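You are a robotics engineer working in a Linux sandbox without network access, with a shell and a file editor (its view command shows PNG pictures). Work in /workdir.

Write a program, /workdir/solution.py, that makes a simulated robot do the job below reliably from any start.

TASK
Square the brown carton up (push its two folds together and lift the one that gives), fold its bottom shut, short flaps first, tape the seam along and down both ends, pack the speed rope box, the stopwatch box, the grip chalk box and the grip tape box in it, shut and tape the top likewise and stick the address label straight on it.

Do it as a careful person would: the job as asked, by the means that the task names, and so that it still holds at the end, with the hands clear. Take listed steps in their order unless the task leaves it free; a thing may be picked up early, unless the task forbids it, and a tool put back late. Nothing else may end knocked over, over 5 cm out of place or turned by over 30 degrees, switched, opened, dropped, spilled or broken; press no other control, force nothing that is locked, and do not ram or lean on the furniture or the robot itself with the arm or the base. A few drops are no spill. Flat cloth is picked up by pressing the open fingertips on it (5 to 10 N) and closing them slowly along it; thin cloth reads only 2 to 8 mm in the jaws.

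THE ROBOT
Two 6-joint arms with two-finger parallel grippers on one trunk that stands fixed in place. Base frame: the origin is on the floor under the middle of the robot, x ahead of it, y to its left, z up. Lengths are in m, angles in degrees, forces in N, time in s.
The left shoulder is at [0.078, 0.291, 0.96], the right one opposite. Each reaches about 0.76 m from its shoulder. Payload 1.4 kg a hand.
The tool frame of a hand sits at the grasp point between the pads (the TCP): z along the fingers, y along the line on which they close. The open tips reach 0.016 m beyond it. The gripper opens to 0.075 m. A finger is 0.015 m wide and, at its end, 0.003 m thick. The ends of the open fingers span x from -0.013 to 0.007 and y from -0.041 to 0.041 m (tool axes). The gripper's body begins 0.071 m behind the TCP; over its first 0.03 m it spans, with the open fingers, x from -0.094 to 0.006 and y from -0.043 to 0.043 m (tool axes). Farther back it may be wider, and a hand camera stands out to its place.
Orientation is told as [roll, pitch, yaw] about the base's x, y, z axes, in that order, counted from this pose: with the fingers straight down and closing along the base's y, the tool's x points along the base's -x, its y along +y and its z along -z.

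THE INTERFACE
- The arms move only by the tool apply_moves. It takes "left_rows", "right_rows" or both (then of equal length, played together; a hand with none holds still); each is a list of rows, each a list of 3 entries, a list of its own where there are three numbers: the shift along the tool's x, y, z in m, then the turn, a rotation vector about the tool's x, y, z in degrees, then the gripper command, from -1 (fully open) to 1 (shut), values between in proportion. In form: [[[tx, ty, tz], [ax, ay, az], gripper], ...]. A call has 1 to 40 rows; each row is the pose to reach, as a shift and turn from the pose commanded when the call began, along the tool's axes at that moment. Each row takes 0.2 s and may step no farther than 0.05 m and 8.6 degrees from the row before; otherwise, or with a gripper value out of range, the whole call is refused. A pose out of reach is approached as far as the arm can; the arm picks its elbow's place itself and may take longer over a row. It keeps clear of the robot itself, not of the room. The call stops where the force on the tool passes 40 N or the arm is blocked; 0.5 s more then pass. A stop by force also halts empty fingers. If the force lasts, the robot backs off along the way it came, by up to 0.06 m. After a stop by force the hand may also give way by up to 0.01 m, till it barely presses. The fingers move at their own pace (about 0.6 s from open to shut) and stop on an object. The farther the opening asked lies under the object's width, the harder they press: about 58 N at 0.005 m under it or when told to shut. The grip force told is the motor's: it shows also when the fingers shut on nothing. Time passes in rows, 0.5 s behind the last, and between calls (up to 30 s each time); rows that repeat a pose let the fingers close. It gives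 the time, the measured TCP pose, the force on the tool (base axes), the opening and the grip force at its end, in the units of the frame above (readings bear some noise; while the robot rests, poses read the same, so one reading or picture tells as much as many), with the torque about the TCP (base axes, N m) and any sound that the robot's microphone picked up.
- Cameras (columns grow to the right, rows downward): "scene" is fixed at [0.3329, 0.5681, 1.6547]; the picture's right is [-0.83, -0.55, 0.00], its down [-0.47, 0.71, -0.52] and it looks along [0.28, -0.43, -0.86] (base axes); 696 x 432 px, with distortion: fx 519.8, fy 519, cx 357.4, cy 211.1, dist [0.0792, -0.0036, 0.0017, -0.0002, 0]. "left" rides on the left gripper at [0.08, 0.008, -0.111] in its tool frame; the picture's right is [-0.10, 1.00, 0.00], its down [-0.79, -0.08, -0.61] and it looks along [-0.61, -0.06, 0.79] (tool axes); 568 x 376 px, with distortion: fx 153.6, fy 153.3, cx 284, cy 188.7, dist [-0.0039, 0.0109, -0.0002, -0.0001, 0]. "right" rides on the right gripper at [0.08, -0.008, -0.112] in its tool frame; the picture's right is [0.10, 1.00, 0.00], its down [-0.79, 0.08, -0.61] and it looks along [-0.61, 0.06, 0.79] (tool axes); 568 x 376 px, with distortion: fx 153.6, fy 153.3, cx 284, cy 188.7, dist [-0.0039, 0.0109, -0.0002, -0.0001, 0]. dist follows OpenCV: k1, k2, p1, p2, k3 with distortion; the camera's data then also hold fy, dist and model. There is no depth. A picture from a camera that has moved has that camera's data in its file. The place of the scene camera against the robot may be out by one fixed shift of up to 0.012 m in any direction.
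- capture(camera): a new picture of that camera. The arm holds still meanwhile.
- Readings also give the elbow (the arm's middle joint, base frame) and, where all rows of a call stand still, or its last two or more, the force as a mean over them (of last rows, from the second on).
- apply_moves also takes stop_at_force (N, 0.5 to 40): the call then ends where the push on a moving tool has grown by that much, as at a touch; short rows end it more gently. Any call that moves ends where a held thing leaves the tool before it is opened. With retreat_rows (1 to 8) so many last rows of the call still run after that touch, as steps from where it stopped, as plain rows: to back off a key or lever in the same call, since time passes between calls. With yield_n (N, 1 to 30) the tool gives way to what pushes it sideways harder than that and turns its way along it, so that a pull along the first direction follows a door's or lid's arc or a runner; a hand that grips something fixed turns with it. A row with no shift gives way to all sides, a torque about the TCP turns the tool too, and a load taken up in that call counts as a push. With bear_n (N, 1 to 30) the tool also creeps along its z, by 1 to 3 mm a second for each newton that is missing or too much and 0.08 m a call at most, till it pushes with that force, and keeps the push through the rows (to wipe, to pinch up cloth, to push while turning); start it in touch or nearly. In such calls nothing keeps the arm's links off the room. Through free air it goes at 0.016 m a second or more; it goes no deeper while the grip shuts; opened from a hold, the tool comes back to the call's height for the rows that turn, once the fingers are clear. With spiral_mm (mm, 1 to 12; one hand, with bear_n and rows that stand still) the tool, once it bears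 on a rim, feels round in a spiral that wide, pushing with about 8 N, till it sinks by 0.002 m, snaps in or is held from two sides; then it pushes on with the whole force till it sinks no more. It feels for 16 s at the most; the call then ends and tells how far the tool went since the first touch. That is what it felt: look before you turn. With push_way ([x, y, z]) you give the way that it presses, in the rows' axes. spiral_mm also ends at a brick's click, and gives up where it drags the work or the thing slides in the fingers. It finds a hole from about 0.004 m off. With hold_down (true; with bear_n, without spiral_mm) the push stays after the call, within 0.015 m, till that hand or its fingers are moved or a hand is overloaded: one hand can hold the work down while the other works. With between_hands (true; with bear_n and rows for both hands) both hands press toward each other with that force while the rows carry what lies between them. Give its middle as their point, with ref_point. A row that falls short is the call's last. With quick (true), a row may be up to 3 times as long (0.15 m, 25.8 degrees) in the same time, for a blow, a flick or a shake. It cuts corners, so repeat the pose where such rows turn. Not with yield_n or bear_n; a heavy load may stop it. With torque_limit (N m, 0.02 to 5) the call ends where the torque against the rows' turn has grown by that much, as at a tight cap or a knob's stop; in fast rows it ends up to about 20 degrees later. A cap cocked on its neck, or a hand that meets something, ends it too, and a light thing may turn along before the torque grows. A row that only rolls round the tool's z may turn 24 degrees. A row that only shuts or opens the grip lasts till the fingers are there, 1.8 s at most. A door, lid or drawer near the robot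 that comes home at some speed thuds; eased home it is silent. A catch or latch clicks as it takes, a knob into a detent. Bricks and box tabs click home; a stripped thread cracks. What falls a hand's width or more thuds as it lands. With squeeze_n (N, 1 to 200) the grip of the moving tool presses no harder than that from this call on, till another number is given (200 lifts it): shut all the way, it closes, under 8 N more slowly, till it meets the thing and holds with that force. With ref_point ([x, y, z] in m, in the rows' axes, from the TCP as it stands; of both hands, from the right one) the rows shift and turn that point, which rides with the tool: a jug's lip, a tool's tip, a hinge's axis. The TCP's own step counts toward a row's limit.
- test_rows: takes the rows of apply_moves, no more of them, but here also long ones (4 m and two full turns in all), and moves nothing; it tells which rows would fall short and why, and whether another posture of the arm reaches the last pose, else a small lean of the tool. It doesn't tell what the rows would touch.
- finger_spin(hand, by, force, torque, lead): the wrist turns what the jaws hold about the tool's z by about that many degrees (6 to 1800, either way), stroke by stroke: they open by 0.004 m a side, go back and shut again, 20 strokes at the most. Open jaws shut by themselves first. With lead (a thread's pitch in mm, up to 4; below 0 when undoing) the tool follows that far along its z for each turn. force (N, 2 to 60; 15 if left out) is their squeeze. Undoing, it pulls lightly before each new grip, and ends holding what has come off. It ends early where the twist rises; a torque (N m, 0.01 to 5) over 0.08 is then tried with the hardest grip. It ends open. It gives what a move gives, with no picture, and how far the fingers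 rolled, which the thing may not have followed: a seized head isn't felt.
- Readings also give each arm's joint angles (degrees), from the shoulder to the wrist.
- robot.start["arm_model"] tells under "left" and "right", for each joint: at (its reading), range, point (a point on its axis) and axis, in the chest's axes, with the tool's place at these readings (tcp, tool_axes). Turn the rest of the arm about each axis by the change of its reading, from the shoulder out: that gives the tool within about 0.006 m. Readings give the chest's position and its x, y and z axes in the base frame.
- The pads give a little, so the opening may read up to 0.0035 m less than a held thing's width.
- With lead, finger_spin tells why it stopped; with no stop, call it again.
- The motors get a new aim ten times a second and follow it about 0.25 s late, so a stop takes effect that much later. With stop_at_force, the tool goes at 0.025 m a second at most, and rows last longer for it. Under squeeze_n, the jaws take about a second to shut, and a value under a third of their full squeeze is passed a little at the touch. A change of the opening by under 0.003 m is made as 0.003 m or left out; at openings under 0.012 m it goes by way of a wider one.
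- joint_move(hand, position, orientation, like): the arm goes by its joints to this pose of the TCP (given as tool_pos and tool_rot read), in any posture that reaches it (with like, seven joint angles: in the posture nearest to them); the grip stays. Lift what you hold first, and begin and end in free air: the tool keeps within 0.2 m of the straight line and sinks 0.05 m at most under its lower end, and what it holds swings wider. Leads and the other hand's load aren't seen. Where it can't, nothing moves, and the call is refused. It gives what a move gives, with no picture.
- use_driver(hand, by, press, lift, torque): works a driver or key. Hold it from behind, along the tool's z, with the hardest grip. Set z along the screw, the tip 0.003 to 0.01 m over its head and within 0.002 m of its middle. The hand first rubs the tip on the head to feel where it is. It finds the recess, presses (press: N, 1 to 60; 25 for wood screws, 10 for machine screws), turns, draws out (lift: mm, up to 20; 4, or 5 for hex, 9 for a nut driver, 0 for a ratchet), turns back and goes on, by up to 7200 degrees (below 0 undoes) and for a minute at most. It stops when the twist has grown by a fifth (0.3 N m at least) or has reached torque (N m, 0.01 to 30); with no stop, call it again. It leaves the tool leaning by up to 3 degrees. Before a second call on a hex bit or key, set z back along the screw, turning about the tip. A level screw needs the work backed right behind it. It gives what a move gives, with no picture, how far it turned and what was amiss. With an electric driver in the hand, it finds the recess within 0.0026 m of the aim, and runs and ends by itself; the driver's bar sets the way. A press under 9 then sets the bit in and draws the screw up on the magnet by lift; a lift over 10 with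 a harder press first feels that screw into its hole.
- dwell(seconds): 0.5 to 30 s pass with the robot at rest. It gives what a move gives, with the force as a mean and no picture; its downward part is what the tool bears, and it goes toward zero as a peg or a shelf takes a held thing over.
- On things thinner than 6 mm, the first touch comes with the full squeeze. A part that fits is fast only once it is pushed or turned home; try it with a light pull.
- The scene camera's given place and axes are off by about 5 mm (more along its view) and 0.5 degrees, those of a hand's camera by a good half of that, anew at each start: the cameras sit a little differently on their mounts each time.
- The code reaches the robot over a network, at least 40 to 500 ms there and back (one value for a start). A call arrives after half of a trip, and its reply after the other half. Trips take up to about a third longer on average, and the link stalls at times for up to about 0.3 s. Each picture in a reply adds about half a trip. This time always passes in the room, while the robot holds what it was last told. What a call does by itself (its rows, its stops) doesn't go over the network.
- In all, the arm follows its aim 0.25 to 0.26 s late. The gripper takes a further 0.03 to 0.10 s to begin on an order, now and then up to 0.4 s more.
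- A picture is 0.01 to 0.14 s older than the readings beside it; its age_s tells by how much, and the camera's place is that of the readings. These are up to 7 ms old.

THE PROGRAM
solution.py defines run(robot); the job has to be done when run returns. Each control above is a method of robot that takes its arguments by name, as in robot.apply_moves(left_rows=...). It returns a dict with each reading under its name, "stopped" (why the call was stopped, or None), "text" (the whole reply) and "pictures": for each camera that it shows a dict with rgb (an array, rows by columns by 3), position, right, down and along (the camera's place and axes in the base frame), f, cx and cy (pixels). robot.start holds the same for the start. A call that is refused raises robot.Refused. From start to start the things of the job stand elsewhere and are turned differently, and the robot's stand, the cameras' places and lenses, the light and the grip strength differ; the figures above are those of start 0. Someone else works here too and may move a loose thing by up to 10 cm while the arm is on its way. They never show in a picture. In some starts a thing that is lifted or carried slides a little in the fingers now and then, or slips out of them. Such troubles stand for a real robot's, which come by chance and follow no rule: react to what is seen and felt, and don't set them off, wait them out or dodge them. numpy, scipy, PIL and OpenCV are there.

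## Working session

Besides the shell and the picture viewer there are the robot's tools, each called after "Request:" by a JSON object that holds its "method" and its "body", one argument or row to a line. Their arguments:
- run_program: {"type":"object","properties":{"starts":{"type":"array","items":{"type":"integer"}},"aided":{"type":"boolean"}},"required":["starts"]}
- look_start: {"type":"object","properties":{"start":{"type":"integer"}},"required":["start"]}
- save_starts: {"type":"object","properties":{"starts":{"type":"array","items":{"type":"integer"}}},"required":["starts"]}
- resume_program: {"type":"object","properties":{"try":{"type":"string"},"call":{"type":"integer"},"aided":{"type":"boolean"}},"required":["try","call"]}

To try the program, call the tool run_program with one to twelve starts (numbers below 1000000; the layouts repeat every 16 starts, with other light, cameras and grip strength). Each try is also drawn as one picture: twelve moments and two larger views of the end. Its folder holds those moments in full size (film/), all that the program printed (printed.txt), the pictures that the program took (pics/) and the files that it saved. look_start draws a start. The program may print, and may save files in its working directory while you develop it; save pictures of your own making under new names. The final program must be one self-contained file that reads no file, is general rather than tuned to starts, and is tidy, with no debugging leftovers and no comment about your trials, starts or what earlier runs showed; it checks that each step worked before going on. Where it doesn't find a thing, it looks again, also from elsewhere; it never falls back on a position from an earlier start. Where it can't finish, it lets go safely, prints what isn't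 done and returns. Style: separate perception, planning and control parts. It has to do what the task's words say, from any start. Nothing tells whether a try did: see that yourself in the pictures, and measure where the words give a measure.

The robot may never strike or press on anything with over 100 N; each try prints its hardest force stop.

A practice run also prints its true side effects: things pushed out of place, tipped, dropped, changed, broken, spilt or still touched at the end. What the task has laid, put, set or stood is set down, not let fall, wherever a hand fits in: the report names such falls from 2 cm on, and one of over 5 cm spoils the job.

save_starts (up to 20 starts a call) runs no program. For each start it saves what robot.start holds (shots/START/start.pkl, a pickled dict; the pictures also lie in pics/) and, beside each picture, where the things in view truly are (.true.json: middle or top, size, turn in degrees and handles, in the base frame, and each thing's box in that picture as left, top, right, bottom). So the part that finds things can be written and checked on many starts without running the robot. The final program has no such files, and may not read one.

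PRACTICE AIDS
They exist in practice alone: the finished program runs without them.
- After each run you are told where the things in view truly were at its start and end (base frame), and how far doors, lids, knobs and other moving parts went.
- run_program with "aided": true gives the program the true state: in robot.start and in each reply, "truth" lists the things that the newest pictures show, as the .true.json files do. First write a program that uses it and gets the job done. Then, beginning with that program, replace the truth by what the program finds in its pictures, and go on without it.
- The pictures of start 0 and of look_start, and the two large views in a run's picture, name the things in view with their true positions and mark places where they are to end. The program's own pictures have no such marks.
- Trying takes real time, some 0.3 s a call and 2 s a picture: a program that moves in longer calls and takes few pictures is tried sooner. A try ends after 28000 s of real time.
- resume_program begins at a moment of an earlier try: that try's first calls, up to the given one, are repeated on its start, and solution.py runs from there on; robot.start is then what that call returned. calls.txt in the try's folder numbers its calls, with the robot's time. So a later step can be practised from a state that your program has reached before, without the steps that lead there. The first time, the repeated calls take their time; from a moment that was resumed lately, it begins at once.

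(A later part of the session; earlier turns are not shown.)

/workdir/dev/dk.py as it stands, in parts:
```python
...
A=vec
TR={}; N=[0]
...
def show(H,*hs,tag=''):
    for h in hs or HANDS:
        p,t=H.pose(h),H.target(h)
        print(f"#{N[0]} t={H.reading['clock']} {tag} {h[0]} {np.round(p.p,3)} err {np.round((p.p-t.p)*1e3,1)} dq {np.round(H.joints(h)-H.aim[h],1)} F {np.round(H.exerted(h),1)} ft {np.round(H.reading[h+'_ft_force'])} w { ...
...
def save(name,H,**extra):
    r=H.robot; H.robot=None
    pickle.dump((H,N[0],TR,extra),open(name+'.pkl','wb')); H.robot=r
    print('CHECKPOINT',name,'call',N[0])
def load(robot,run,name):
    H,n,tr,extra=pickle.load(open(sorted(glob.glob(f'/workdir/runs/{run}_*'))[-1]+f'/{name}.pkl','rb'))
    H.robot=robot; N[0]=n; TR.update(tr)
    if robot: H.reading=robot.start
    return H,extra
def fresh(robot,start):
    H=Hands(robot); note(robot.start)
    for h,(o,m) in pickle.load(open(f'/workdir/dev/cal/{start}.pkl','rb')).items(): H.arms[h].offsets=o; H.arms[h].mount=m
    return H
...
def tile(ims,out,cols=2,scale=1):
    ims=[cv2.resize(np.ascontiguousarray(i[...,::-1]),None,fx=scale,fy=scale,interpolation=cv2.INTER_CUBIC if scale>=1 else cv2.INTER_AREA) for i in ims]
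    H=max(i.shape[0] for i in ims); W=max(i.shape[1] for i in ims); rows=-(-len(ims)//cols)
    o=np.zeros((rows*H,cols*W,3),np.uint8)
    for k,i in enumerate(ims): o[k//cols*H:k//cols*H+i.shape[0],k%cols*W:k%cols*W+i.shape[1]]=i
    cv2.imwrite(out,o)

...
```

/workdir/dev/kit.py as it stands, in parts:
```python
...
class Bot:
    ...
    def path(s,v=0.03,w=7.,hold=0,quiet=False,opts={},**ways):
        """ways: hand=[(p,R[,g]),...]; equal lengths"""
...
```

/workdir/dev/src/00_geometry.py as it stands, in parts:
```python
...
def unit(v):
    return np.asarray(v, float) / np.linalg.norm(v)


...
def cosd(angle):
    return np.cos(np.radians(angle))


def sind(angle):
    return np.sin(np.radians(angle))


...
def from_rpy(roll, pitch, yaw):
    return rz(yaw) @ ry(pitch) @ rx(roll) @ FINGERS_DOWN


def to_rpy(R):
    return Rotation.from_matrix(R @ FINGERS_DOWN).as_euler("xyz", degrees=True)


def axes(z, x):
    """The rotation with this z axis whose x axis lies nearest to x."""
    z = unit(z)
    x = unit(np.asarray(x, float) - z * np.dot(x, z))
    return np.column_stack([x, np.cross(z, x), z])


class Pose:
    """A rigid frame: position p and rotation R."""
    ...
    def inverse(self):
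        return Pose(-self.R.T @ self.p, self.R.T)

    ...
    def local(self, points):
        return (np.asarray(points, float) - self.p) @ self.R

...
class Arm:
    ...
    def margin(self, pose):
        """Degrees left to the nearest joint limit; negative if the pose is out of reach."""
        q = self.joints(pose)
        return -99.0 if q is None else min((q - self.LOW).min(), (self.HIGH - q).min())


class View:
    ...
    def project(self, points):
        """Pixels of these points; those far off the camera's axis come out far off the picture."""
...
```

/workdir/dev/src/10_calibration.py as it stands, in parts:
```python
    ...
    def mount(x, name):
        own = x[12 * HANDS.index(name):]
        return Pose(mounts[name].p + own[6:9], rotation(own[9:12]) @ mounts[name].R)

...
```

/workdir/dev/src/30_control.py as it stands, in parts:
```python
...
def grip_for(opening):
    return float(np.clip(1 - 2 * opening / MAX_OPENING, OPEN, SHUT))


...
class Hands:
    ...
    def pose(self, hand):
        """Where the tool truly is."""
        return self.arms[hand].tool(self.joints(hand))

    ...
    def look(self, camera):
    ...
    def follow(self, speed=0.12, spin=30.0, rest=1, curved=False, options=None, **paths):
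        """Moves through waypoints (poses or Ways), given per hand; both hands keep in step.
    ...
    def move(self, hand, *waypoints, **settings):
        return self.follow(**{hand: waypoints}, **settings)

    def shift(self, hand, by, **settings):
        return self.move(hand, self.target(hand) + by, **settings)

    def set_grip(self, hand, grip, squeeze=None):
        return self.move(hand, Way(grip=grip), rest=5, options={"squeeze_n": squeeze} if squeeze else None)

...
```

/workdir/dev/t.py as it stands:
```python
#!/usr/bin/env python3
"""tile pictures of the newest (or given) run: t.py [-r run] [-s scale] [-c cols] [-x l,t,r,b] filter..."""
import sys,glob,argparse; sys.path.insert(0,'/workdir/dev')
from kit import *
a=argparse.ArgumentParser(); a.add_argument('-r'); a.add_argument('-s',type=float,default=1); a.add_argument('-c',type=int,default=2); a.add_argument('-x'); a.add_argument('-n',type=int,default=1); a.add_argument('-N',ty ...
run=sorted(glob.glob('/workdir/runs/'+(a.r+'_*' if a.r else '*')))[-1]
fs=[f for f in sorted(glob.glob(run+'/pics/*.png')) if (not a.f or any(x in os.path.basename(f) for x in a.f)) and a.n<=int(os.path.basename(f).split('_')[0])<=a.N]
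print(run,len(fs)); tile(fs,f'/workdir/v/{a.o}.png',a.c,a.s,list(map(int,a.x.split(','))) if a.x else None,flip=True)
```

```bash
cd /workdir; cat dev/an5.py; python3 - <<'E'
import json
d=json.load(open('/workdir/shots/9/pics/000_scene.true.json'))
for t in d if isinstance(d,list) else d['things']: print(t)
E
python3 dev/t.py -r 013 -s 3 -c 2 -x 330,130,568,290 right | tail -1; ls runs/013_start9/pics
```

```text
import sys; sys.path.insert(0,'/workdir/dev')
from dk import *
H,e=load(None,'013','g'); V=e['V']; g=TR['red tape gun']; G=Pose([*g['centre'][:2],0],rz(g['yaw']))
def orth(v,z,x0=-0.17,x1=0.18,y0=-0.08,y1=0.08,res=0.0005):
    Xx,Yy=np.meshgrid(np.arange(x0,x1,res),np.arange(y1,y0,-res))
    uv=v.project(G.at(np.stack([Xx,Yy,np.full_like(Xx,z)],-1))).astype(np.float32)
    im=cv2.remap(v.rgb,uv[...,0],uv[...,1],cv2.INTER_CUBIC)
    im=(255*(im/255.)**0.7).astype(np.uint8)
    for x in np.arange(-0.16,0.18,0.02):
        for y in np.arange(-0.06,0.07,0.02): cv2.circle(im,(int((x-x0)/res),int((y1-y)/res)),2 if abs(x)<1e-6 or abs(y)<1e-6 else 1,(0,255,255),-1)
    return im
if __name__=='__main__':
    tile([v.rgb[::-1,::-1][60:330,110:460] for v in V],'v/b.png',4,1.1)
    tile([orth(v,0.774) for v in V[:8]],'v/a.png',2)
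{'name': 'brown carton', 'centre': [0.385, 0.005, 0.724], 'size': [0.2, 0.096, 0.004], 'yaw': -90.0, 'tilt': 0, 'foot_top_z': [0.722, 0.725], 'box': [369, 200, 452, 256]}
{'name': 'speed rope box', 'centre': [0.447, 0.346, 0.738], 'size': [0.15, 0.048, 0.036], 'yaw': 101.0, 'tilt': 0, 'foot_top_z': [0.72, 0.756], 'box': [249, 281, 321, 388]}
{'name': 'brown carton inside', 'top': [0.343, 0.005, 0.8], 'size': [0.188, 0.138], 'yaw': -90.0}
{'name': 'stopwatch box', 'centre': [0.315, 0.2, 0.734], 'size': [0.085, 0.056, 0.028], 'yaw': 3.0, 'tilt': 0, 'foot_top_z': [0.72, 0.748], 'box': [380, 268, 445, 321]}
{'name': 'grip chalk box', 'centre': [0.476, 0.181, 0.738], 'size': [0.07, 0.052, 0.036], 'yaw': 15.0, 'tilt': 0, 'foot_top_z': [0.72, 0.756], 'box': [302, 230, 350, 273]}
{'name': 'grip tape box', 'centre': [0.598, 0.126, 0.737], 'size': [0.09, 0.046, 0.034], 'yaw': -85.0, 'tilt': 0, 'foot_top_z': [0.72, 0.754], 'box': [259, 187, 305, 236]}
{'name': 'address label', 'centre': [0.586, -0.26, 0.795], 'size': [0.06, 0.085, 0.0], 'yaw': -90.0, 'tilt': 0, 'foot_top_z': [0.794, 0.796]}
{'name': 'red tape gun', 'centre': [0.414, -0.426, 0.749], 'size': [0.307, 0.125, 0.058], 'yaw': 10.0, 'tilt': 0, 'foot_top_z': [0.72, 0.778], 'handles': [[0.325, -0.459, 0.749]], 'box': [413, 64, 542, 114]}
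{'name': 'brown carton left bottom flap', 'centre': [0.303, 0.03, 0.73], 'handles': [[0.273, 0.006, 0.731]], 'moves': 'turns', 'axis': [0.0, -1.0, 0.03], 'pivot': [0.341, 0.03, 0.73], 'now': 0.0, 'shut_open': [90.0, 0.0], 'box': [420, 201, 488, 267]}
{'name': 'brown carton left wall', 'centre': [0.385, 0.03, 0.73], 'moves': 'turns', 'axis': [-1.0, 0.0, 0.0], 'pivot': [0.385, -0.045, 0.731], 'now': 2.0, 'shut_open': [90.0, 0.0], 'box': [371, 186, 449, 253]}
{'name': 'brown carton front bottom flap', 'centre': [0.299, 0.005, 0.724], 'handles': [[0.269, 0.037, 0.724]], 'moves': 'turns', 'axis': [0.0, 1.0, 0.0], 'pivot': [0.337, 0.005, 0.724], 'now': 0.0, 'shut_open': [90.0, 0.0], 'box': [422, 201, 496, 270]}
{'name': 'brown carton left top flap', 'centre': [0.467, 0.03, 0.73], 'handles': [[0.497, 0.03, 0.73]], 'moves': 'turns', 'axis': [0.0, 1.0, -0.03], 'pivot': [0.429, 0.03, 0.73], 'now': 0.0, 'shut_open': [90.0, 0.0], 'box': [334, 186, 403, 235]}
{'name': 'brown carton front top flap', 'centre': [0.471, 0.005, 0.724], 'handles': [[0.501, 0.005, 0.724]], 'moves': 'turns', 'axis': [0.0, -1.0, 0.0], 'pivot': [0.433, 0.005, 0.724], 'now': 0.0, 'shut_open': [90.0, 0.0], 'box': [332, 184, 402, 236]}
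{'name': 'brown carton right bottom flap', 'centre': [0.303, -0.17, 0.726], 'handles': [[0.273, -0.146, 0.726]], 'moves': 'turns', 'axis': [0.0, 1.0, -0.03], 'pivot': [0.341, -0.17, 0.726], 'now': -0.0, 'shut_open': [90.0, 0.0]}
{'name': 'game ball', 'centre': [0.305, -0.715, 0.733], 'size': [0.02, 0.02, 0.02], 'yaw': 90.0, 'tilt': 0, 'foot_top_z': [0.723, 0.743], 'box': [541, 57, 549, 64]}
{'name': 'brown carton right wall', 'centre': [0.385, -0.17, 0.726], 'moves': 'turns', 'axis': [-1.0, 0.0, 0.0], 'pivot': [0.385, -0.095, 0.725], 'now': 2.0, 'shut_open': [90.0, 0.0]}
/workdir/runs/013_start9 6
000_left.json
000_left.png
000_right.json
000_right.png
000_scene.json
000_scene.png
004_right.json
004_right.png
006_right.json
006_right.png
009_right.json
009_right.png
011_right.json
011_right.png
014_right.json
014_right.png
016_right.json
016_right.png
```

```bash
cd /workdir; cat > solution.py <<'E'
import sys; sys.path.insert(0,'/workdir/dev')
from dk import *
def gun(H,tag=''):
    g=TR['red tape gun']; print('  gun',tag,g['centre'],g['yaw'],g['tilt'],g.get('handles'),g['size'],'' if g['n']==N[0] else 'old')
def run(robot):
    H=fresh(robot,9); h='right'
    g=TR['red tape gun']; G=Pose([*g['centre'][:2],0.749],rz(g['yaw']))
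    grasp=Pose(A(-0.058,-0.017,-0.006),from_rpy(0,-30,0))
    P=G@grasp
    H.follow(curved=True,left=[Pose(A(0.35,0.2,0.98),from_rpy(0,0,0))],right=[Way(P+0.1*Z,grip_for(0.06))])
    H.move(h,P@Pose(A(0,0,-0.06)),P,speed=0.06,rest=3); show(H,h); H.look(h)
    H.set_grip(h,SHUT); show(H,h); print(H.reading['right_gripper_force'],H.reading['right_moment']); H.look(h); gun(H)
    H.shift(h,0.1*Z,speed=0.06,rest=4); show(H,h); print(H.reading['right_moment']); H.look(h); gun(H)
    H.shift(h,-0.02*Z,speed=0.06,rest=4); show(H,h); print(H.reading['right_moment'])
    H.shift(h,0.1*Z,speed=0.06,rest=4); show(H,h); print(H.reading['right_moment']); H.look(h); gun(H)
    save('held',H,grasp=grasp)
    # show the head to the left camera
    V=[]
    for Gp in [Pose(A(0.42,-0.12,0.90),rz(60)),Pose(A(0.42,-0.12,0.90),rz(30)@rx(45)),Pose(A(0.42,-0.12,0.90),rz(20)@rx(90))]:
        H.move(h,Gp@grasp,curved=True,rest=4); show(H,h); H.look(h); gun(H)
        head=Gp.at(0.14,-0.04,0)
        for d,r in [(A(0.02,0.07,0.05),(-20,-10,0)),(A(0.06,0.06,0.03),(-20,-10,-50))]:
            L=Pose(head+d,from_rpy(*r))
            if H.arms['left'].margin(L)<0: print('no',d,r); continue
            H.move('left',Way(L,OPEN),curved=True,rest=3); V.append(H.look('left')); gun(H)
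        H.move('left',Pose(A(0.45,0.2,0.98),from_rpy(0,0,0)),curved=True)
    save('seen',H,grasp=grasp,V=V)
E
```

```text
(no output)
```

Request:
{"method": "run_program", "body": {
  "starts": [9],
  "aided": true
}}

```text
start 9: the program crashed; ended at 22 s after 12 calls; force stops 0; side effects: pp gun is still touched; picture: runs/015_start9/film.png
truly, at the start (base frame, m): brown carton middle [0.385, 0.005, 0.724], turned -90.0 degrees; speed rope box middle [0.447, 0.346, 0.738], turned 101.0 degrees; brown carton inside top [0.343, 0.005, 0.8], turned -90.0 degrees; stopwatch box middle [0.315, 0.2, 0.734], turned 3.0 degrees; grip chalk box middle [0.476, 0.181, 0.738], turned 15.0 degrees; grip tape box middle [0.598, 0.126, 0.737], turned -85.0 degrees; address label middle [0.586, -0.26, 0.795], turned -90.0 degrees; red tape gun middle [0.414, -0.426, 0.749], turned 10.0 degrees; brown carton left bottom flap middle [0.303, 0.03, 0.73], turned to 0.0 degrees (shut 90.0, open 0.0); brown carton left wall middle [0.385, 0.03, 0.73], turned to 2.0 degrees (shut 90.0, open 0.0); brown carton front bottom flap middle [0.299, 0.005, 0.724], turned to 0.0 degrees (shut 90.0, open 0.0); brown carton left top flap middle [0.467, 0.03, 0.73], turned to 0.0 degrees (shut 90.0, open 0.0); brown carton front top flap middle [0.471, 0.005, 0.724], turned to 0.0 degrees (shut 90.0, open 0.0); brown carton right bottom flap middle [0.303, -0.17, 0.726], turned to -0.0 degrees (shut 90.0, open 0.0); game ball middle [0.305, -0.715, 0.733], turned 90.0 degrees; brown carton right wall middle [0.385, -0.17, 0.726], turned to 2.0 degrees (shut 90.0, open 0.0)
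truly, at the end (base frame, m): brown carton middle [0.385, 0.005, 0.724], turned -90.0 degrees; speed rope box middle [0.447, 0.346, 0.738], turned 101.0 degrees; brown carton inside top [0.343, 0.005, 0.8], turned -90.0 degrees; stopwatch box middle [0.315, 0.2, 0.734], turned 3.0 degrees; grip chalk box middle [0.476, 0.181, 0.738], turned 15.0 degrees; grip tape box middle [0.598, 0.126, 0.737], turned -85.0 degrees; address label middle [0.586, -0.26, 0.795], turned -90.0 degrees; red tape gun middle [0.403, -0.134, 0.881], turned 60.0 degrees; brown carton back wall middle [0.385, -0.145, 0.733], turned to 178.0 degrees (shut 90.0, open 0.0); brown carton right wall middle [0.385, -0.17, 0.726], turned to 2.0 degrees (shut 90.0, open 0.0); brown carton right top flap middle [0.468, -0.17, 0.726], turned to -0.0 degrees (shut 90.0, open 0.0); brown carton back top flap middle [0.471, -0.145, 0.733], turned to 0.0 degrees (shut 90.0, open 0.0); brown carton right bottom flap middle [0.303, -0.17, 0.726], turned to -0.0 degrees (shut 90.0, open 0.0); brown carton back bottom flap middle [0.299, -0.145, 0.733], turned to 0.0 degrees (shut 90.0, open 0.0); brown carton front top flap middle [0.471, 0.005, 0.724], turned to 0.0 degrees (shut 90.0, open 0.0); brown carton front bottom flap middle [0.299, 0.005, 0.724], turned to 0.0 degrees (shut 90.0, open 0.0)
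truly, parts that move: brown carton left bottom flap turns from 90 (shut) to 0 (open) degrees: 0 at the start, 0 to 0 on the way, 0 at the end; brown carton left wall turns from 90 (shut) to 0 (open) degrees: 2 at the start, 2 to 2 on the way, 2 at the end; brown carton front bottom flap turns from 90 (shut) to 0 (open) degrees: 0 at the start, 0 to 0 on the way, 0 at the end; brown carton left top flap turns from 90 (shut) to 0 (open) degrees: 0 at the start, 0 to 0 on the way, 0 at the end; brown carton front top flap turns from 90 (shut) to 0 (open) degrees: 0 at the start, 0 to 0 on the way, 0 at the end; brown carton right bottom flap turns from 90 (shut) to 0 (open) degrees: -0 at the start, -0 to -0 on the way, -0 at the end; brown carton right wall turns from 90 (shut) to 0 (open) degrees: 2 at the start, 2 to 2 on the way, 2 at the end; brown carton back wall turns from 90 (shut) to 0 (open) degrees: 178 at the start, 178 to 178 on the way, 178 at the end
#2 t=5.6  r [ 0.361 -0.455  0.743] err [ 1.6 -1.8 -0.3] dq [-0.   0.2 -0.2 -0.5  0.2  0.2] F [-0.6  0.3  1.1] ft [-3. -0.  3.] w 0.06
#4 t=8.0  r [ 0.361 -0.454  0.742] err [ 1.5 -1.3 -0.8] dq [-0.   0.3 -0.2 -0.5  0.1  0.2] F [-0.7  0.2  1.4] ft [-4.  1.  3.] w 0.0217
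60.1 [0.03, -0.09, 0.15]
  gun  [0.415, -0.429, 0.749] 10.0 0 [[0.327, -0.463, 0.749]] [0.307, 0.125, 0.058] 
#6 t=11.7  r [ 0.341 -0.446  0.828] err [-19.1   6.5 -14.5] dq [0.2 1.2 1.1 2.4 2.  0.4] F [0.7 0.3 6.3] ft [-0. -0. -8.] w 0.0217
[-0.11, 0.24, 0.06]
  gun  [0.393, -0.422, 0.829] 9.0 5 [[0.304, -0.455, 0.836]] [0.307, 0.125, 0.058] 
#8 t=13.9  r [ 0.34  -0.447  0.808] err [-19.7   5.9 -14.6] dq [0.2 0.9 1.7 1.3 2.3 0.4] F [-0.1  0.8  7.7] ft [-0. -1. -1.] w 0.0217
[-0.08, 0.33, 0.07]
#9 t=17.2  r [ 0.342 -0.447  0.907] err [-18.3   5.4 -16.3] dq [0.3 1.  1.5 2.3 2.4 0.5] F [0.8 0.5 6.6] ft [ 0.  0. -8.] w 0.0217
[-0.15, 0.23, -0.01]
  gun  [0.393, -0.423, 0.907] 9.0 6 [[0.304, -0.456, 0.915]] [0.307, 0.125, 0.058] 
CHECKPOINT held call 10
#11 t=21.4  r [ 0.391 -0.187  0.879] err [-15.   -8.5 -14.9] dq [ 0.2  1.   1.2  2.1  2.  -0.5] F [0.2 0.7 5.9] ft [-7. -1. -5.] w 0.0217
  gun  [0.403, -0.134, 0.881] 60.0 5 [[0.372, -0.223, 0.889]] [0.307, 0.125, 0.058] 
no [0.02 0.07 0.05] (-20, -10, 0)
no [0.06 0.06 0.03] (-20, -10, -50)
Traceback (most recent call last):
  File "solution.py", line 26, in run
    H.move('left',Pose(A(0.45,0.2,0.98),from_rpy(0,0,0)),curved=True)
    ~~~~~~^^^^^^^^^^^^^^^^^^^^^^^^^^^^^^^^^^^^^^^^^^^^^^^^^^^^^^^^^^^
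  File "/workdir/dev/src/30_control.py", line 164, in move
    return self.follow(**{hand: waypoints}, **settings)
           ~~~~~~~~~~~^^^^^^^^^^^^^^^^^^^^^^^^^^^^^^^^^
  File "/workdir/dev/src/30_control.py", line 143, in follow
    q = self.reach(hand, pose) if way.pose else q_before
        ~~~~~~~~~~^^^^^^^^^^^^
  File "/workdir/dev/src/30_control.py", line 160, in reach
    raise Failed(f"the {hand} hand cannot reach {np.round(pose.p, 3).tolist()}")
sol.Failed: the left hand cannot reach [0.45, 0.2, 0.98]
```

```bash
cd /workdir; cat >> dev/dk.py <<'E'
def gun(H,tag=''):
    g=TR['red tape gun']; print('  gun',tag,g['centre'],g['yaw'],g['tilt'],g.get('handles'),'' if g['n']==N[0] else 'old')
def eye(H,h,point,direction,dist,spin=None):
    """tool pose whose camera looks along direction at point"""
    arm=H.arms[h]; d=unit(direction); best=None
    for a in np.arange(0,360,10):
      for off in (0,-15,-30):
        C=Pose(np.asarray(point)-d*dist,axes(d,A(0.3,0.5,0.8))@rz(a)@rx(off))
        P=C@arm.mount.inverse(); m=min(arm.margin(P),25)+off*0.1
        if spin is not None: m+=10*P.R[:,2]@spin
        if P.at(TIP)[2]<0.74: continue
        if best is None or m>best[0]: best=(m,P)
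    return best[1]
def others():
    for k,t in TR.items():
        if not any(w in k for w in ('C','box','gun','label','ball')) or 'tape' in k and 'box' not in k and 'gun' not in k: print('   ',k,{a:b for a,b in t.items() if a not in('name','box')})
E
cat > solution.py <<'E'
import sys; sys.path.insert(0,'/workdir/dev')
from dk import *
def run(robot):
    H,e=load(robot,'015','held'); h='right'; grasp=e['grasp']
    H.load[h]=(4.5,grasp.local(A(0.02,0,-0.005)))
    V=[]
    for Gp,dirs in [(Pose(A(0.40,-0.12,0.84),rz(50)),[(0,-0.1,-1),(0.0,-0.6,-0.6)]),(Pose(A(0.40,-0.12,0.90),rz(30)@rx(90)),[(0.2,-0.6,-0.6),(0.5,-0.9,-0.2)]),(Pose(A(0.40,-0.15,0.90),rz(60)@rx(90)@rz(25)),[(0.0,-0.9,-0.4),(0.3,-0.6,-0.6)])]:
      try:
        H.move(h,Gp@grasp,curved=True,rest=4); show(H,h); H.look(h); gun(H); print(Gp.p)
        head=Gp.at(0.135,-0.04,0)
        for d in dirs:
            L=eye(H,'left',head,d,0.15); print(np.round(to_rpy(L.R)),L.p)
            H.move('left',Way(L+A(0,0.05,0.02),OPEN),L,curved=True,rest=3); V.append(H.look('left')); V[-1].G=H.pose(h)@grasp.inverse()
        H.move('left',Pose(A(0.4,0.25,0.95),from_rpy(0,-10,0)),curved=True)
      except Failed as x: print(x)
    save('seen',H,grasp=grasp,V=V)
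E
```

```text
(no output)
```

Request:
{"method": "resume_program", "body": {
  "try": "015_start9",
  "call": 10,
  "aided": true
}}

```text
start 9: the program ran to its end; ended at 38 s after 8 calls; force stops 0; side effects: pp gun is still touched; picture: runs/016_start9/film.png
truly, at the start (base frame, m): brown carton middle [0.385, 0.005, 0.724], turned -90.0 degrees; speed rope box middle [0.447, 0.346, 0.738], turned 101.0 degrees; brown carton inside top [0.343, 0.005, 0.8], turned -90.0 degrees; stopwatch box middle [0.315, 0.2, 0.734], turned 3.0 degrees; grip chalk box middle [0.476, 0.181, 0.738], turned 15.0 degrees; grip tape box middle [0.598, 0.126, 0.737], turned -85.0 degrees; address label middle [0.586, -0.26, 0.795], turned -90.0 degrees; red tape gun middle [0.414, -0.426, 0.749], turned 10.0 degrees; brown carton left bottom flap middle [0.303, 0.03, 0.73], turned to 0.0 degrees (shut 90.0, open 0.0); brown carton left wall middle [0.385, 0.03, 0.73], turned to 2.0 degrees (shut 90.0, open 0.0); brown carton front bottom flap middle [0.299, 0.005, 0.724], turned to 0.0 degrees (shut 90.0, open 0.0); brown carton left top flap middle [0.467, 0.03, 0.73], turned to 0.0 degrees (shut 90.0, open 0.0); brown carton front top flap middle [0.471, 0.005, 0.724], turned to 0.0 degrees (shut 90.0, open 0.0); brown carton right bottom flap middle [0.303, -0.17, 0.726], turned to -0.0 degrees (shut 90.0, open 0.0); game ball middle [0.305, -0.715, 0.733], turned 90.0 degrees; brown carton right wall middle [0.385, -0.17, 0.726], turned to 2.0 degrees (shut 90.0, open 0.0)
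truly, at the end (base frame, m): brown carton middle [0.385, 0.005, 0.724], turned -90.0 degrees; speed rope box middle [0.447, 0.346, 0.738], turned 101.0 degrees; brown carton inside top [0.343, 0.005, 0.8], turned -90.0 degrees; stopwatch box middle [0.315, 0.2, 0.734], turned 3.0 degrees; grip chalk box middle [0.476, 0.181, 0.738], turned 15.0 degrees; grip tape box middle [0.598, 0.126, 0.737], turned -85.0 degrees; address label middle [0.586, -0.26, 0.795], turned -90.0 degrees; red tape gun middle [0.399, -0.128, 0.833], turned 49.0 degrees; brown carton back wall middle [0.385, -0.145, 0.733], turned to 178.0 degrees (shut 90.0, open 0.0); brown carton right wall middle [0.385, -0.17, 0.726], turned to 2.0 degrees (shut 90.0, open 0.0); brown carton right bottom flap middle [0.303, -0.17, 0.726], turned to -0.0 degrees (shut 90.0, open 0.0); brown carton back bottom flap middle [0.299, -0.145, 0.733], turned to 0.0 degrees (shut 90.0, open 0.0); brown carton right top flap middle [0.468, -0.17, 0.726], turned to -0.0 degrees (shut 90.0, open 0.0); brown carton back top flap middle [0.471, -0.145, 0.733], turned to 0.0 degrees (shut 90.0, open 0.0); brown carton front bottom flap middle [0.299, 0.005, 0.724], turned to 0.0 degrees (shut 90.0, open 0.0); brown carton left wall middle [0.385, 0.03, 0.73], turned to 2.0 degrees (shut 90.0, open 0.0)
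truly, parts that move: brown carton left bottom flap turns from 90 (shut) to 0 (open) degrees: 0 at the start, 0 to 0 on the way, 0 at the end; brown carton left wall turns from 90 (shut) to 0 (open) degrees: 2 at the start, 2 to 2 on the way, 2 at the end; brown carton front bottom flap turns from 90 (shut) to 0 (open) degrees: 0 at the start, 0 to 0 on the way, 0 at the end; brown carton left top flap turns from 90 (shut) to 0 (open) degrees: 0 at the start, 0 to 0 on the way, 0 at the end; brown carton front top flap turns from 90 (shut) to 0 (open) degrees: 0 at the start, 0 to 0 on the way, 0 at the end; brown carton right bottom flap turns from 90 (shut) to 0 (open) degrees: -0 at the start, -0 to -0 on the way, -0 at the end; brown carton right wall turns from 90 (shut) to 0 (open) degrees: 2 at the start, 2 to 2 on the way, 2 at the end; brown carton back wall turns from 90 (shut) to 0 (open) degrees: 178 at the start, 178 to 178 on the way, 178 at the end
#11 t=21.6  r [ 0.376 -0.174  0.834] err [0.5 1.  0.1] dq [ 0.1  0.2 -0.3  0.2 -0.1  0.3] F [ 0.1 -0.1  0.1] ft [ 0. -2. -0.] w 0.0217
  gun  [0.4, -0.124, 0.84] 50.0 1 [[0.353, -0.207, 0.841]] 
[ 0.4  -0.12  0.84]
[   7.   20. -148.] [ 0.4887 -0.0532  0.8544]
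   !! 13 apply_moves None ['left hand out of reach, approached as far as the arm can: row 27 (row 27: the arm would meet the other arm; short by 0.008 m and 0.0 degrees)']
[  24.   -4. -112.] [ 0.5199 -0.032   0.8437]
the right hand cannot reach [0.347, -0.144, 0.883]
the right hand cannot reach [0.372, -0.186, 0.86]
CHECKPOINT seen call 18
```

```bash
cd /workdir; python3 - <<'E'
import sys; sys.path.insert(0,'/workdir/dev')
from dk import *
H,e=load(None,'016','seen'); V=e['V']
ims=[]
for v in V:
    c=v.project(v.G.at(0.125,-0.03,0)); u,w=int(c[0]),int(c[1]); print(c)
    im=v.rgb[max(w-90,0):w+90,max(u-110,0):u+110]; ims.append((255*(im/255.)**0.7).astype(np.uint8))
tile(ims,'v/a.png',2,3.5)
E
```

```text
[300.5699 172.0371]
[273.3127 192.5376]
```

View /workdir/v/a.png

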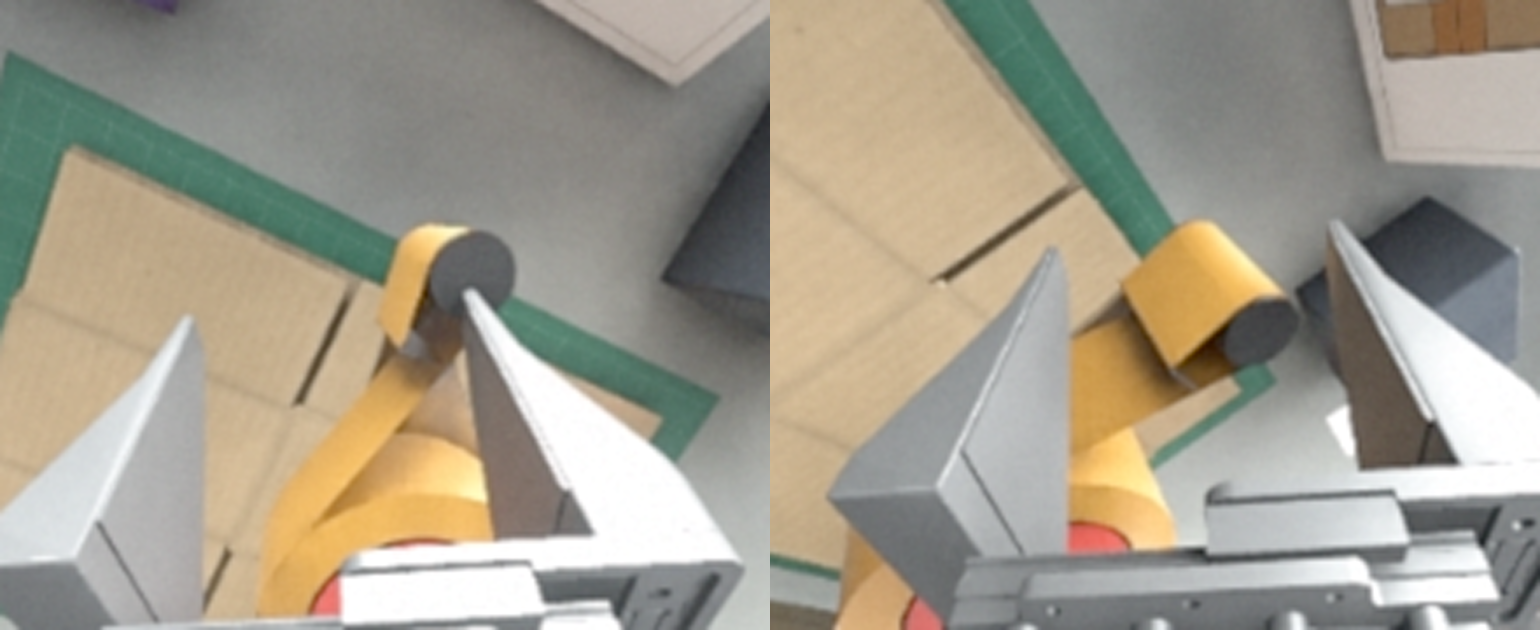

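```bash
cd /workdir; python3 - <<'E'
import sys; sys.path.insert(0,'/workdir/dev')
from dk import *
H,e=load(None,'016','seen'); V=e['V']
def orth(v,z,x0=0.03,x1=0.18,y0=-0.08,y1=0.07,res=0.0002):
    Xx,Yy=np.meshgrid(np.arange(x0,x1,res),np.arange(y1,y0,-res))
    uv=v.project(v.G.at(np.stack([Xx,Yy,np.full_like(Xx,z)],-1))).astype(np.float32)
    im=cv2.remap(v.rgb,uv[...,0],uv[...,1],cv2.INTER_CUBIC)
    im=(255*(im/255.)**0.8).astype(np.uint8)
    for x in np.arange(0.04,0.18,0.01):
        cv2.putText(im,f'{x*1000:.0f}',(int((x-x0)/res)-12,740),0,0.45,(255,0,0),1)
        for y in np.arange(-0.07,0.07,0.01): cv2.circle(im,(int((x-x0)/res),int((y1-y)/res)),2,(0,0,255),-1)
    for y in np.arange(-0.07,0.07,0.01): cv2.putText(im,f'{y*1000:.0f}',(2,int((y1-y)/res)+4),0,0.45,(255,0,0),1)
    return im
tile([orth(v,0.025) for v in V],'v/a.png',2,1)
E
```

```text
(no output)
```

View /workdir/v/a.png

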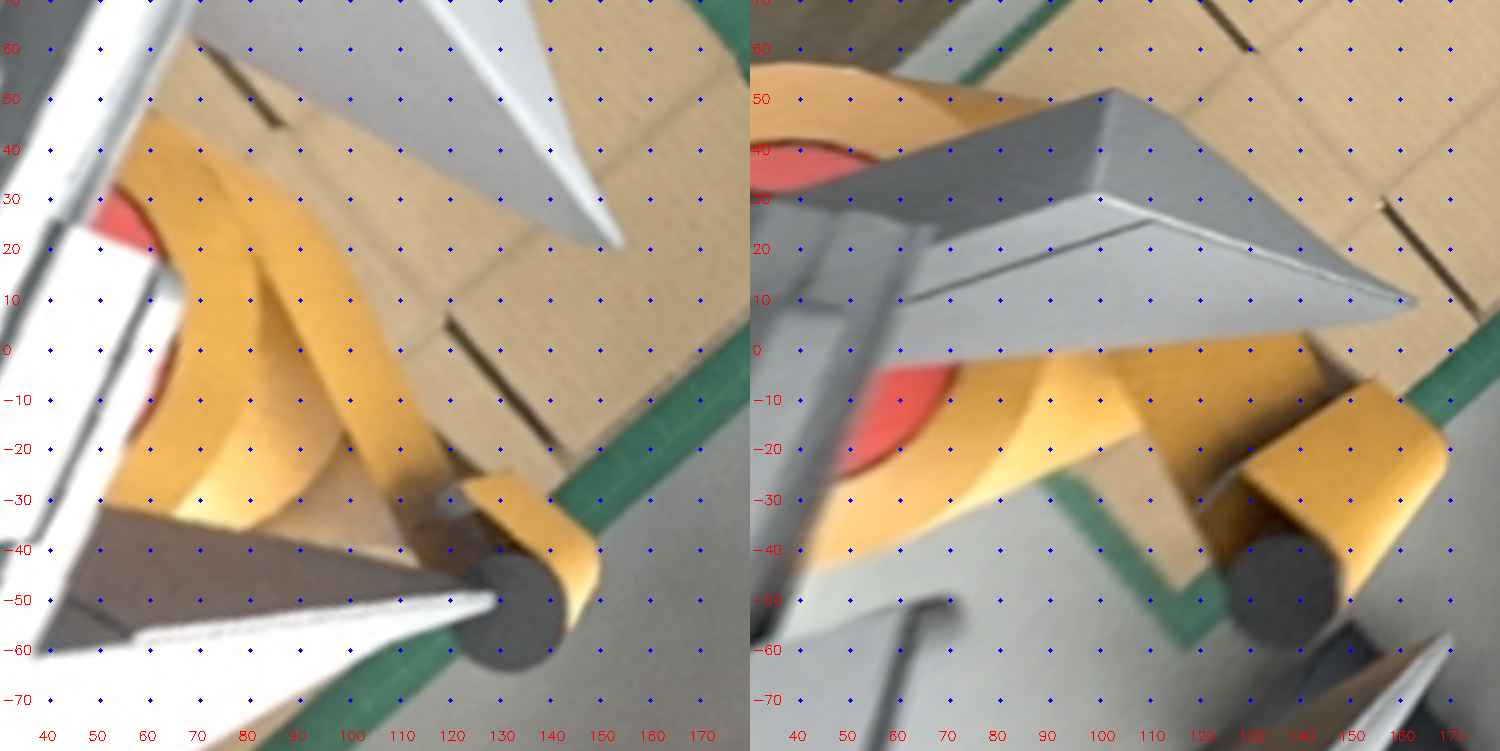

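```bash
cd /workdir
cat > dev/an6.py <<'E'
import sys; sys.path.insert(0,'/workdir/dev')
from dk import *
ROLLER=A(0.141,-0.05,0)
def gunpose(W,x,z,a,y=0):
    R=W.R@np.column_stack([(-cosd(a),0,-sind(a)),(-sind(a),0,cosd(a)),(0,1,0)])
    return Pose(W.at(x,y,z)-R@ROLLER,R)
if __name__=='__main__':
  arm=Arm('right')
  path=[(-0.112,-0.05,95),(-0.112,0,90),(-0.1,0.012,85),(0,0.012,60),(0.1,0.012,40),(0.112,0,30),(0.112,-0.05,30),(0.112,-0.05,60)]
  for g in (0,30,45):
    grasp=Pose(A(-0.058,-0.017,-0.006),from_rpy(0,-g,0))
    print('g',g)
    for cx,cy in [(0.4,-0.2),(0.4,-0.1),(0.4,0),(0.45,-0.2),(0.45,-0.1),(0.45,0),(0.5,-0.2),(0.5,-0.1),(0.5,0)]:
        print(cx,cy,end=': ')
        for psi in range(75,211,15):
            m=[min(arm.margin(gunpose(Pose((cx,cy,top),rz(psi)),*p)@grasp) for p in path) for top in (0.826,0.9)]
            print(f'{psi}:{m[0]:3.0f}/{m[1]:3.0f}',end='  ')
        print()
E
python3 dev/an6.py
```

```text
g 0
0.4 -0.2: 75:-62/-62  90:-62/-62  105:-62/-62  120:-62/-62  135:-62/-62  150:-81/-99  165:-152/-62  180:-99/-99  195:-99/-99  210:-99/-99  
0.4 -0.1: 75:-62/-62  90:-62/-62  105:-62/-62  120:-62/-62  135:-62/-62  150:-62/-62  165:-79/-62  180:-88/-62  195:-99/-99  210:-99/-99  
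0.4 0: 75:-99/-99  90:-62/-62  105:-62/-62  120:-62/-62  135:-62/-62  150:-62/-62  165:-62/-62  180:-62/-62  195:-62/-62  210:-99/-99  
0.45 -0.2: 75:-62/-62  90:-62/-62  105:-62/-62  120:-62/-62  135:-62/-62  150:-76/-62  165:-82/-62  180:-99/-99  195:-99/-99  210:-99/-99  
0.45 -0.1: 75:-62/-62  90:-62/-62  105:-62/-62  120:-62/-62  135:-62/-62  150:-62/-62  165:-62/-62  180:-62/-62  195:-99/-99  210:-99/-99  
0.45 0: 75:-99/-99  90:-62/-62  105:-62/-62  120:-62/-62  135:-62/-62  150:-62/-62  165:-62/-62  180:-62/-62  195:-99/-99  210:-99/-99  
0.5 -0.2: 75:-62/-62  90:-62/-62  105:-62/-62  120:-62/-62  135:-62/-62  150:-62/-62  165:-62/-62  180:-99/-99  195:-99/-99  210:-99/-99  
0.5 -0.1: 75:-62/-62  90:-62/-62  105:-62/-62  120:-62/-62  135:-62/-62  150:-62/-62  165:-62/-62  180:-62/-62  195:-99/-99  210:-99/-99  
0.5 0: 75:-99/-99  90:-62/-62  105:-62/-62  120:-62/-62  135:-62/-62  150:-62/-62  165:-62/-62  180:-99/-99  195:-99/-99  210:-99/-99  
g 30
0.4 -0.2: 75:-99/-99  90:-56/-56  105:-58/-58  120:-55/-55  135:-42/-42  150:-26/-26  165:-84/-31  180:-99/-99  195:-99/-99  210:-99/-99  
0.4 -0.1: 75:-99/-99  90:-99/-99  105:-61/-61  120:-61/-61  135:-49/-49  150:-37/-37  165:-28/-22  180:-91/-99  195:-99/-99  210:-99/-99  
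0.4 0: 75:-99/-99  90:-99/-99  105:-99/-99  120:-59/-59  135:-53/-53  150:-42/-42  165:-30/-30  180:-23/-99  195:-99/-99  210:-99/-99  
0.45 -0.2: 75:-99/-99  90:-61/-61  105:-61/-61  120:-48/-48  135:-35/-35  150:-33/-20  165:-91/-99  180:-99/-99  195:-99/-99  210:-99/-99  
0.45 -0.1: 75:-99/-99  90:-99/-99  105:-62/-62  120:-55/-55  135:-43/-43  150:-31/-31  165:-28/-17  180:-99/-99  195:-99/-99  210:-99/-99  
0.45 0: 75:-99/-99  90:-99/-99  105:-99/-99  120:-61/-61  135:-48/-48  150:-37/-37  165:-26/-26  180:-99/-99  195:-99/-99  210:-99/-99  
0.5 -0.2: 75:-99/-99  90:-61/-61  105:-55/-55  120:-43/-43  135:-31/-31  150:-20/-17  165:-99/-99  180:-99/-99  195:-99/-99  210:-99/-99  
0.5 -0.1: 75:-99/-99  90:-99/-99  105:-61/-61  120:-50/-50  135:-39/-39  150:-28/-28  165:-99/-99  180:-99/-99  195:-99/-99  210:-99/-99  
0.5 0: 75:-99/-99  90:-99/-99  105:-99/-99  120:-57/-57  135:-46/-46  150:-33/-33  165:-99/-99  180:-99/-99  195:-99/-99  210:-99/-99  
g 45
0.4 -0.2: 75:-99/-99  90:-99/-99  105:-58/-58  120:-52/-52  135:-62/-62  150:-62/-62  165:-54/-99  180:-99/-99  195:-99/-99  210:-99/-99  
0.4 -0.1: 75:-99/-99  90:-99/-99  105:-99/-99  120:-60/-60  135:-61/-61  150:-52/-52  165:-33/-33  180:-99/-99  195:-99/-99  210:-99/-99  
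0.4 0: 75:-99/-99  90:-99/-99  105:-99/-99  120:-99/-99  135:-56/-56  150:-52/-52  165:-36/-36  180:-99/-99  195:-99/-99  210:-99/-99  
0.45 -0.2: 75:-99/-99  90:-99/-99  105:-58/-58  120:-62/-62  135:-47/-47  150:-28/-28  165:-99/-99  180:-99/-99  195:-99/-99  210:-99/-99  
0.45 -0.1: 75:-99/-99  90:-99/-99  105:-99/-99  120:-53/-53  135:-54/-54  150:-38/-38  165:-19/-99  180:-99/-99  195:-99/-99  210:-99/-99  
0.45 0: 75:-99/-99  90:-99/-99  105:-99/-99  120:-99/-99  135:-61/-61  150:-45/-45  165:-29/-99  180:-99/-99  195:-99/-99  210:-99/-99  
0.5 -0.2: 75:-99/-99  90:-99/-99  105:-54/-54  120:-54/-54  135:-37/-37  150:-99/-99  165:-99/-99  180:-99/-99  195:-99/-99  210:-99/-99  
0.5 -0.1: 75:-99/-99  90:-99/-99  105:-99/-99  120:-61/-61  135:-47/-47  150:-32/-99  165:-99/-99  180:-99/-99  195:-99/-99  210:-99/-99  
0.5 0: 75:-99/-99  90:-99/-99  105:-99/-99  120:-99/-99  135:-54/-54  150:-39/-99  165:-99/-99  180:-99/-99  195:-99/-99  210:-99/-99  
```

```bash
cd /workdir; cat > dev/an7.py <<'E'
import sys; sys.path.insert(0,'/workdir/dev')
from an6 import *
arm=Arm('right')
path=[(-0.112,-0.05,95),(-0.112,0,90),(-0.1,0.012,85),(0,0.012,60),(0.1,0.012,40),(0.112,0,30),(0.112,-0.05,30),(0.112,-0.05,60)]
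for g in (0,20,40):
    grasp=Pose(A(-0.068,-0.017,-0.006),from_rpy(0,g,180))
    print('g',g)
    for cx,cy in [(0.4,-0.2),(0.4,-0.1),(0.4,0),(0.46,-0.2),(0.46,-0.1),(0.46,0),(0.52,-0.2),(0.52,-0.1),(0.52,0)]:
        print(cx,cy,end=': ')
        for psi in range(90,196,15):
            m=[min(arm.margin(gunpose(Pose((cx,cy,top),rz(psi)),*p)@grasp) for p in path) for top in (0.826,0.9)]
            print(f'{psi}:{m[0]:3.0f}/{m[1]:3.0f}',end='  ')
        print()
    print(' pickup')
    for hx,hy in [(0.35,-0.42),(0.35,-0.5),(0.48,-0.42),(0.48,-0.52)]:
        print('  ',hx,hy,end=': ')
        for yaw in list(range(10,121,15))+[-90,-120,-150]:
            R=rz(yaw); P=Pose(A(hx,hy,0.745),R@grasp.R)
            print(f'{yaw}:{arm.margin(P):3.0f}/{arm.margin(P+0.1*Z):3.0f}',end=' ')
        print()
E
python3 dev/an7.py
```

```text
g 0
0.4 -0.2: 90:  7/ 20  105: 10/ 25  120: -4/ 17  135:-22/  9  150:-79/ -8  165:-98/-41  180:-99/-99  195:-99/-99  
0.4 -0.1: 90:  6/ 17  105: 15/ 25  120: 13/ 27  135: -1/ 18  150:-20/ 11  165:-68/ -7  180:-105/-31  195:-99/-99  
0.4 0: 90:-99/-99  105: 19/ 23  120: 23/ 33  135: 15/ 29  150:  0/ 19  165:-18/ 13  180:-53/ -4  195:-70/ -9  
0.46 -0.2: 90: 19/ 28  105: 13/ 27  120: -1/ 19  135:-20/ 11  150:-67/ -7  165:-113/-20  180:-99/-99  195:-99/-99  
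0.46 -0.1: 90: 18/ 23  105: 23/ 32  120: 15/ 28  135: -0/ 19  150:-18/ 12  165:-56/ -5  180:-58/ -9  195:-99/-99  
0.46 0: 90:-99/-99  105: 24/ 25  120: 27/ 40  135: 16/ 29  150:  1/ 20  165:-16/ 14  180:-39/ -0  195:-99/-99  
0.52 -0.2: 90: 24/ 34  105: 18/ 31  120:  3/ 21  135:-14/ 14  150:-41/ -1  165:-81/ -8  180:-99/-99  195:-99/-99  
0.52 -0.1: 90: 23/ 14  105: 27/ 39  120: 18/ 31  135:  3/ 21  150:-14/ 14  165:-35/  1  180:-99/-99  195:-99/-99  
0.52 0: 90:-99/-99  105: 11/-99  120: 33/ 45  135: 18/ 31  150:  3/ 21  165:-12/  8  180:-99/-99  195:-99/-99  
 pickup
   0.35 -0.42: 10:-25/-25 25: -8/ -8 40:  8/  8 55: 24/ 24 70: 38/ 38 85: 53/ 41 100: 58/ 40 115: 59/ 39 -90: 13/ 13 -120: 43/ 42 -150: 59/ 40 
   0.35 -0.5: 10:-12/-12 25:  4/  4 40: 20/ 20 55: 35/ 35 70: 49/ 38 85: 55/ 37 100: 54/ 36 115: 53/ 35 -90: -0/ -0 -120: 31/ 31 -150: 56/ 37 
   0.48 -0.42: 10:-33/-33 25:-17/-17 40: -1/ -1 55: 15/ 15 70: 30/ 29 85: 43/ 27 100: 41/ 25 115: 39/ 23 -90: 18/ 18 -120: 43/ 26 -150: 39/ 22 
   0.48 -0.52: 10:-21/-21 25: -5/ -5 40: 11/ 11 55: 26/ 22 70: 36/ 19 85: 33/ 16 100: 30/ 13 115: 27/  9 -90:  5/  5 -120: 36/ 20 -150: 31/ 14 
g 20
0.4 -0.2: 90: 10/ 10  105: 14/ 14  120: 20/ 20  135: 17/ 25  150: -1/  9  165:-12/-99  180:-99/-99  195:-99/-99  
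0.4 -0.1: 90:-99/-99  105: 12/ 12  120: 18/ 18  135: 25/ 25  150: 20/ 27  165: -1/  8  180:-35/-99  195:-99/-99  
0.4 0: 90:-99/-99  105:-99/-99  120: 18/ 18  135: 26/ 26  150: 35/ 35  165: 18/ 26  180: -2/-99  195:-99/-99  
0.46 -0.2: 90: 14/ 14  105: 21/ 21  120: 28/ 28  135: 21/ 26  150: -2/  7  165:-99/-99  180:-99/-99  195:-99/-99  
0.46 -0.1: 90:-99/-99  105: 17/ 17  120: 25/ 25  135: 34/ 34  150: 19/ 25  165: -3/-99  180:-99/-99  195:-99/-99  
0.46 0: 90:-99/-99  105:-99/-99  120: 23/ 23  135: 33/ 33  150: 31/ 41  165: 15/-99  180:-99/-99  195:-99/-99  
0.52 -0.2: 90: 18/ 18  105: 27/ 27  120: 36/ 37  135: 20/ 29  150:  1/-99  165:-99/-99  180:-99/-99  195:-99/-99  
0.52 -0.1: 90:-99/-99  105: 22/ 22  120: 32/ 32  135: 33/ 43  150: 17/-99  165:-99/-99  180:-99/-99  195:-99/-99  
0.52 0: 90:-99/-99  105:-99/-99  120: 29/ 24  135: 40/ 40  150: 30/-99  165:-99/-99  180:-99/-99  195:-99/-99  
 pickup
   0.35 -0.42: 10:-18/-18 25:  0/  0 40: 18/ 18 55: 34/ 34 70: 49/ 38 85: 50/ 31 100: 42/ 25 115: 37/ 20 -90: 23/ 23 -120: 53/ 36 -150: 40/ 23 
   0.35 -0.5: 10: -5/ -5 25: 12/ 12 40: 29/ 29 55: 44/ 37 70: 46/ 29 85: 37/ 21 100: 31/ 15 115: 25/ 10 -90:  8/  8 -120: 40/ 39 -150: 40/ 23 
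   0.48 -0.42: 10:-31/-31 25:-13/-13 40:  5/  5 55: 21/ 21 70: 37/ 28 85: 32/ 17 100: 21/  6 115:  8/-12 -90: 25/ 25 -120: 30/ 15 -150:  5/-99 
   0.48 -0.52: 10:-18/-18 25: -0/ -0 40: 17/ 17 55: 33/ 24 70: 25/ 10 85:  6/-99 100:-99/-99 115:-99/-99 -90: 11/ 11 -120: 30/ 15 -150:-99/-99 
g 40
0.4 -0.2: 90:-99/-99  105:  2/-99  120: 17/ 17  135: 18/ 18  150: 20/ -3  165: -1/-99  180:-99/-99  195:-99/-99  
0.4 -0.1: 90:-99/-99  105:-99/-99  120: 13/-99  135: 18/ 18  150: 22/ 17  165: 19/-99  180:-99/-99  195:-99/-99  
0.4 0: 90:-99/-99  105:-99/-99  120:-99/-99  135: 18/ 10  150: 23/ 16  165: 18/-99  180:-99/-99  195:-99/-99  
0.46 -0.2: 90:-99/-99  105: 17/-99  120: 20/ 20  135: 24/-99  150:-99/-99  165:-99/-99  180:-99/-99  195:-99/-99  
0.46 -0.1: 90:-99/-99  105:-99/-99  120: 18/ 11  135: 23/ 21  150: 24/-99  165:-99/-99  180:-99/-99  195:-99/-99  
0.46 0: 90:-99/-99  105:-99/-99  120:-99/-99  135: 22/ 11  150: 14/-99  165:-99/-99  180:-99/-99  195:-99/-99  
0.52 -0.2: 90:-99/-99  105: 19/-99  120: 24/-99  135:-99/-99  150:-99/-99  165:-99/-99  180:-99/-99  195:-99/-99  
0.52 -0.1: 90:-99/-99  105:-99/-99  120: 21/ 15  135: 19/-99  150:-99/-99  165:-99/-99  180:-99/-99  195:-99/-99  
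0.52 0: 90:-99/-99  105:-99/-99  120:-99/-99  135:  3/-99  150:-99/-99  165:-99/-99  180:-99/-99  195:-99/-99  
 pickup
   0.35 -0.42: 10:-16/-16 25:  6/  6 40: 27/ 27 55: 45/ 45 70: 46/ 30 85: 32/ 18 100: 21/  8 115: 12/ -1 -90: 33/ 33 -120: 41/ 26 -150: 17/  5 
   0.35 -0.5: 10: -2/ -2 25: 19/ 19 40: 38/ 38 55: 45/ 30 70: 29/ 15 85: 15/  3 100:  3/ -9 115: -9/-19 -90: 13/ 13 -120: 50/ 34 -150: 19/  6 
   0.48 -0.42: 10:-32/-32 25:-13/-13 40:  7/  7 55: 28/ 28 70: 37/ 24 85: 14/  2 100:-99/-99 115:-99/-99 -90: 32/ 32 -120:  8/ -3 -150:-99/-99 
   0.48 -0.52: 10:-19/-19 25:  1/  1 40: 21/ 21 55: 34/ 22 70:-99/-99 85:-99/-99 100:-99/-99 115:-99/-99 -90: 14/ 14 -120: 16/  4 -150:-99/-99 
```

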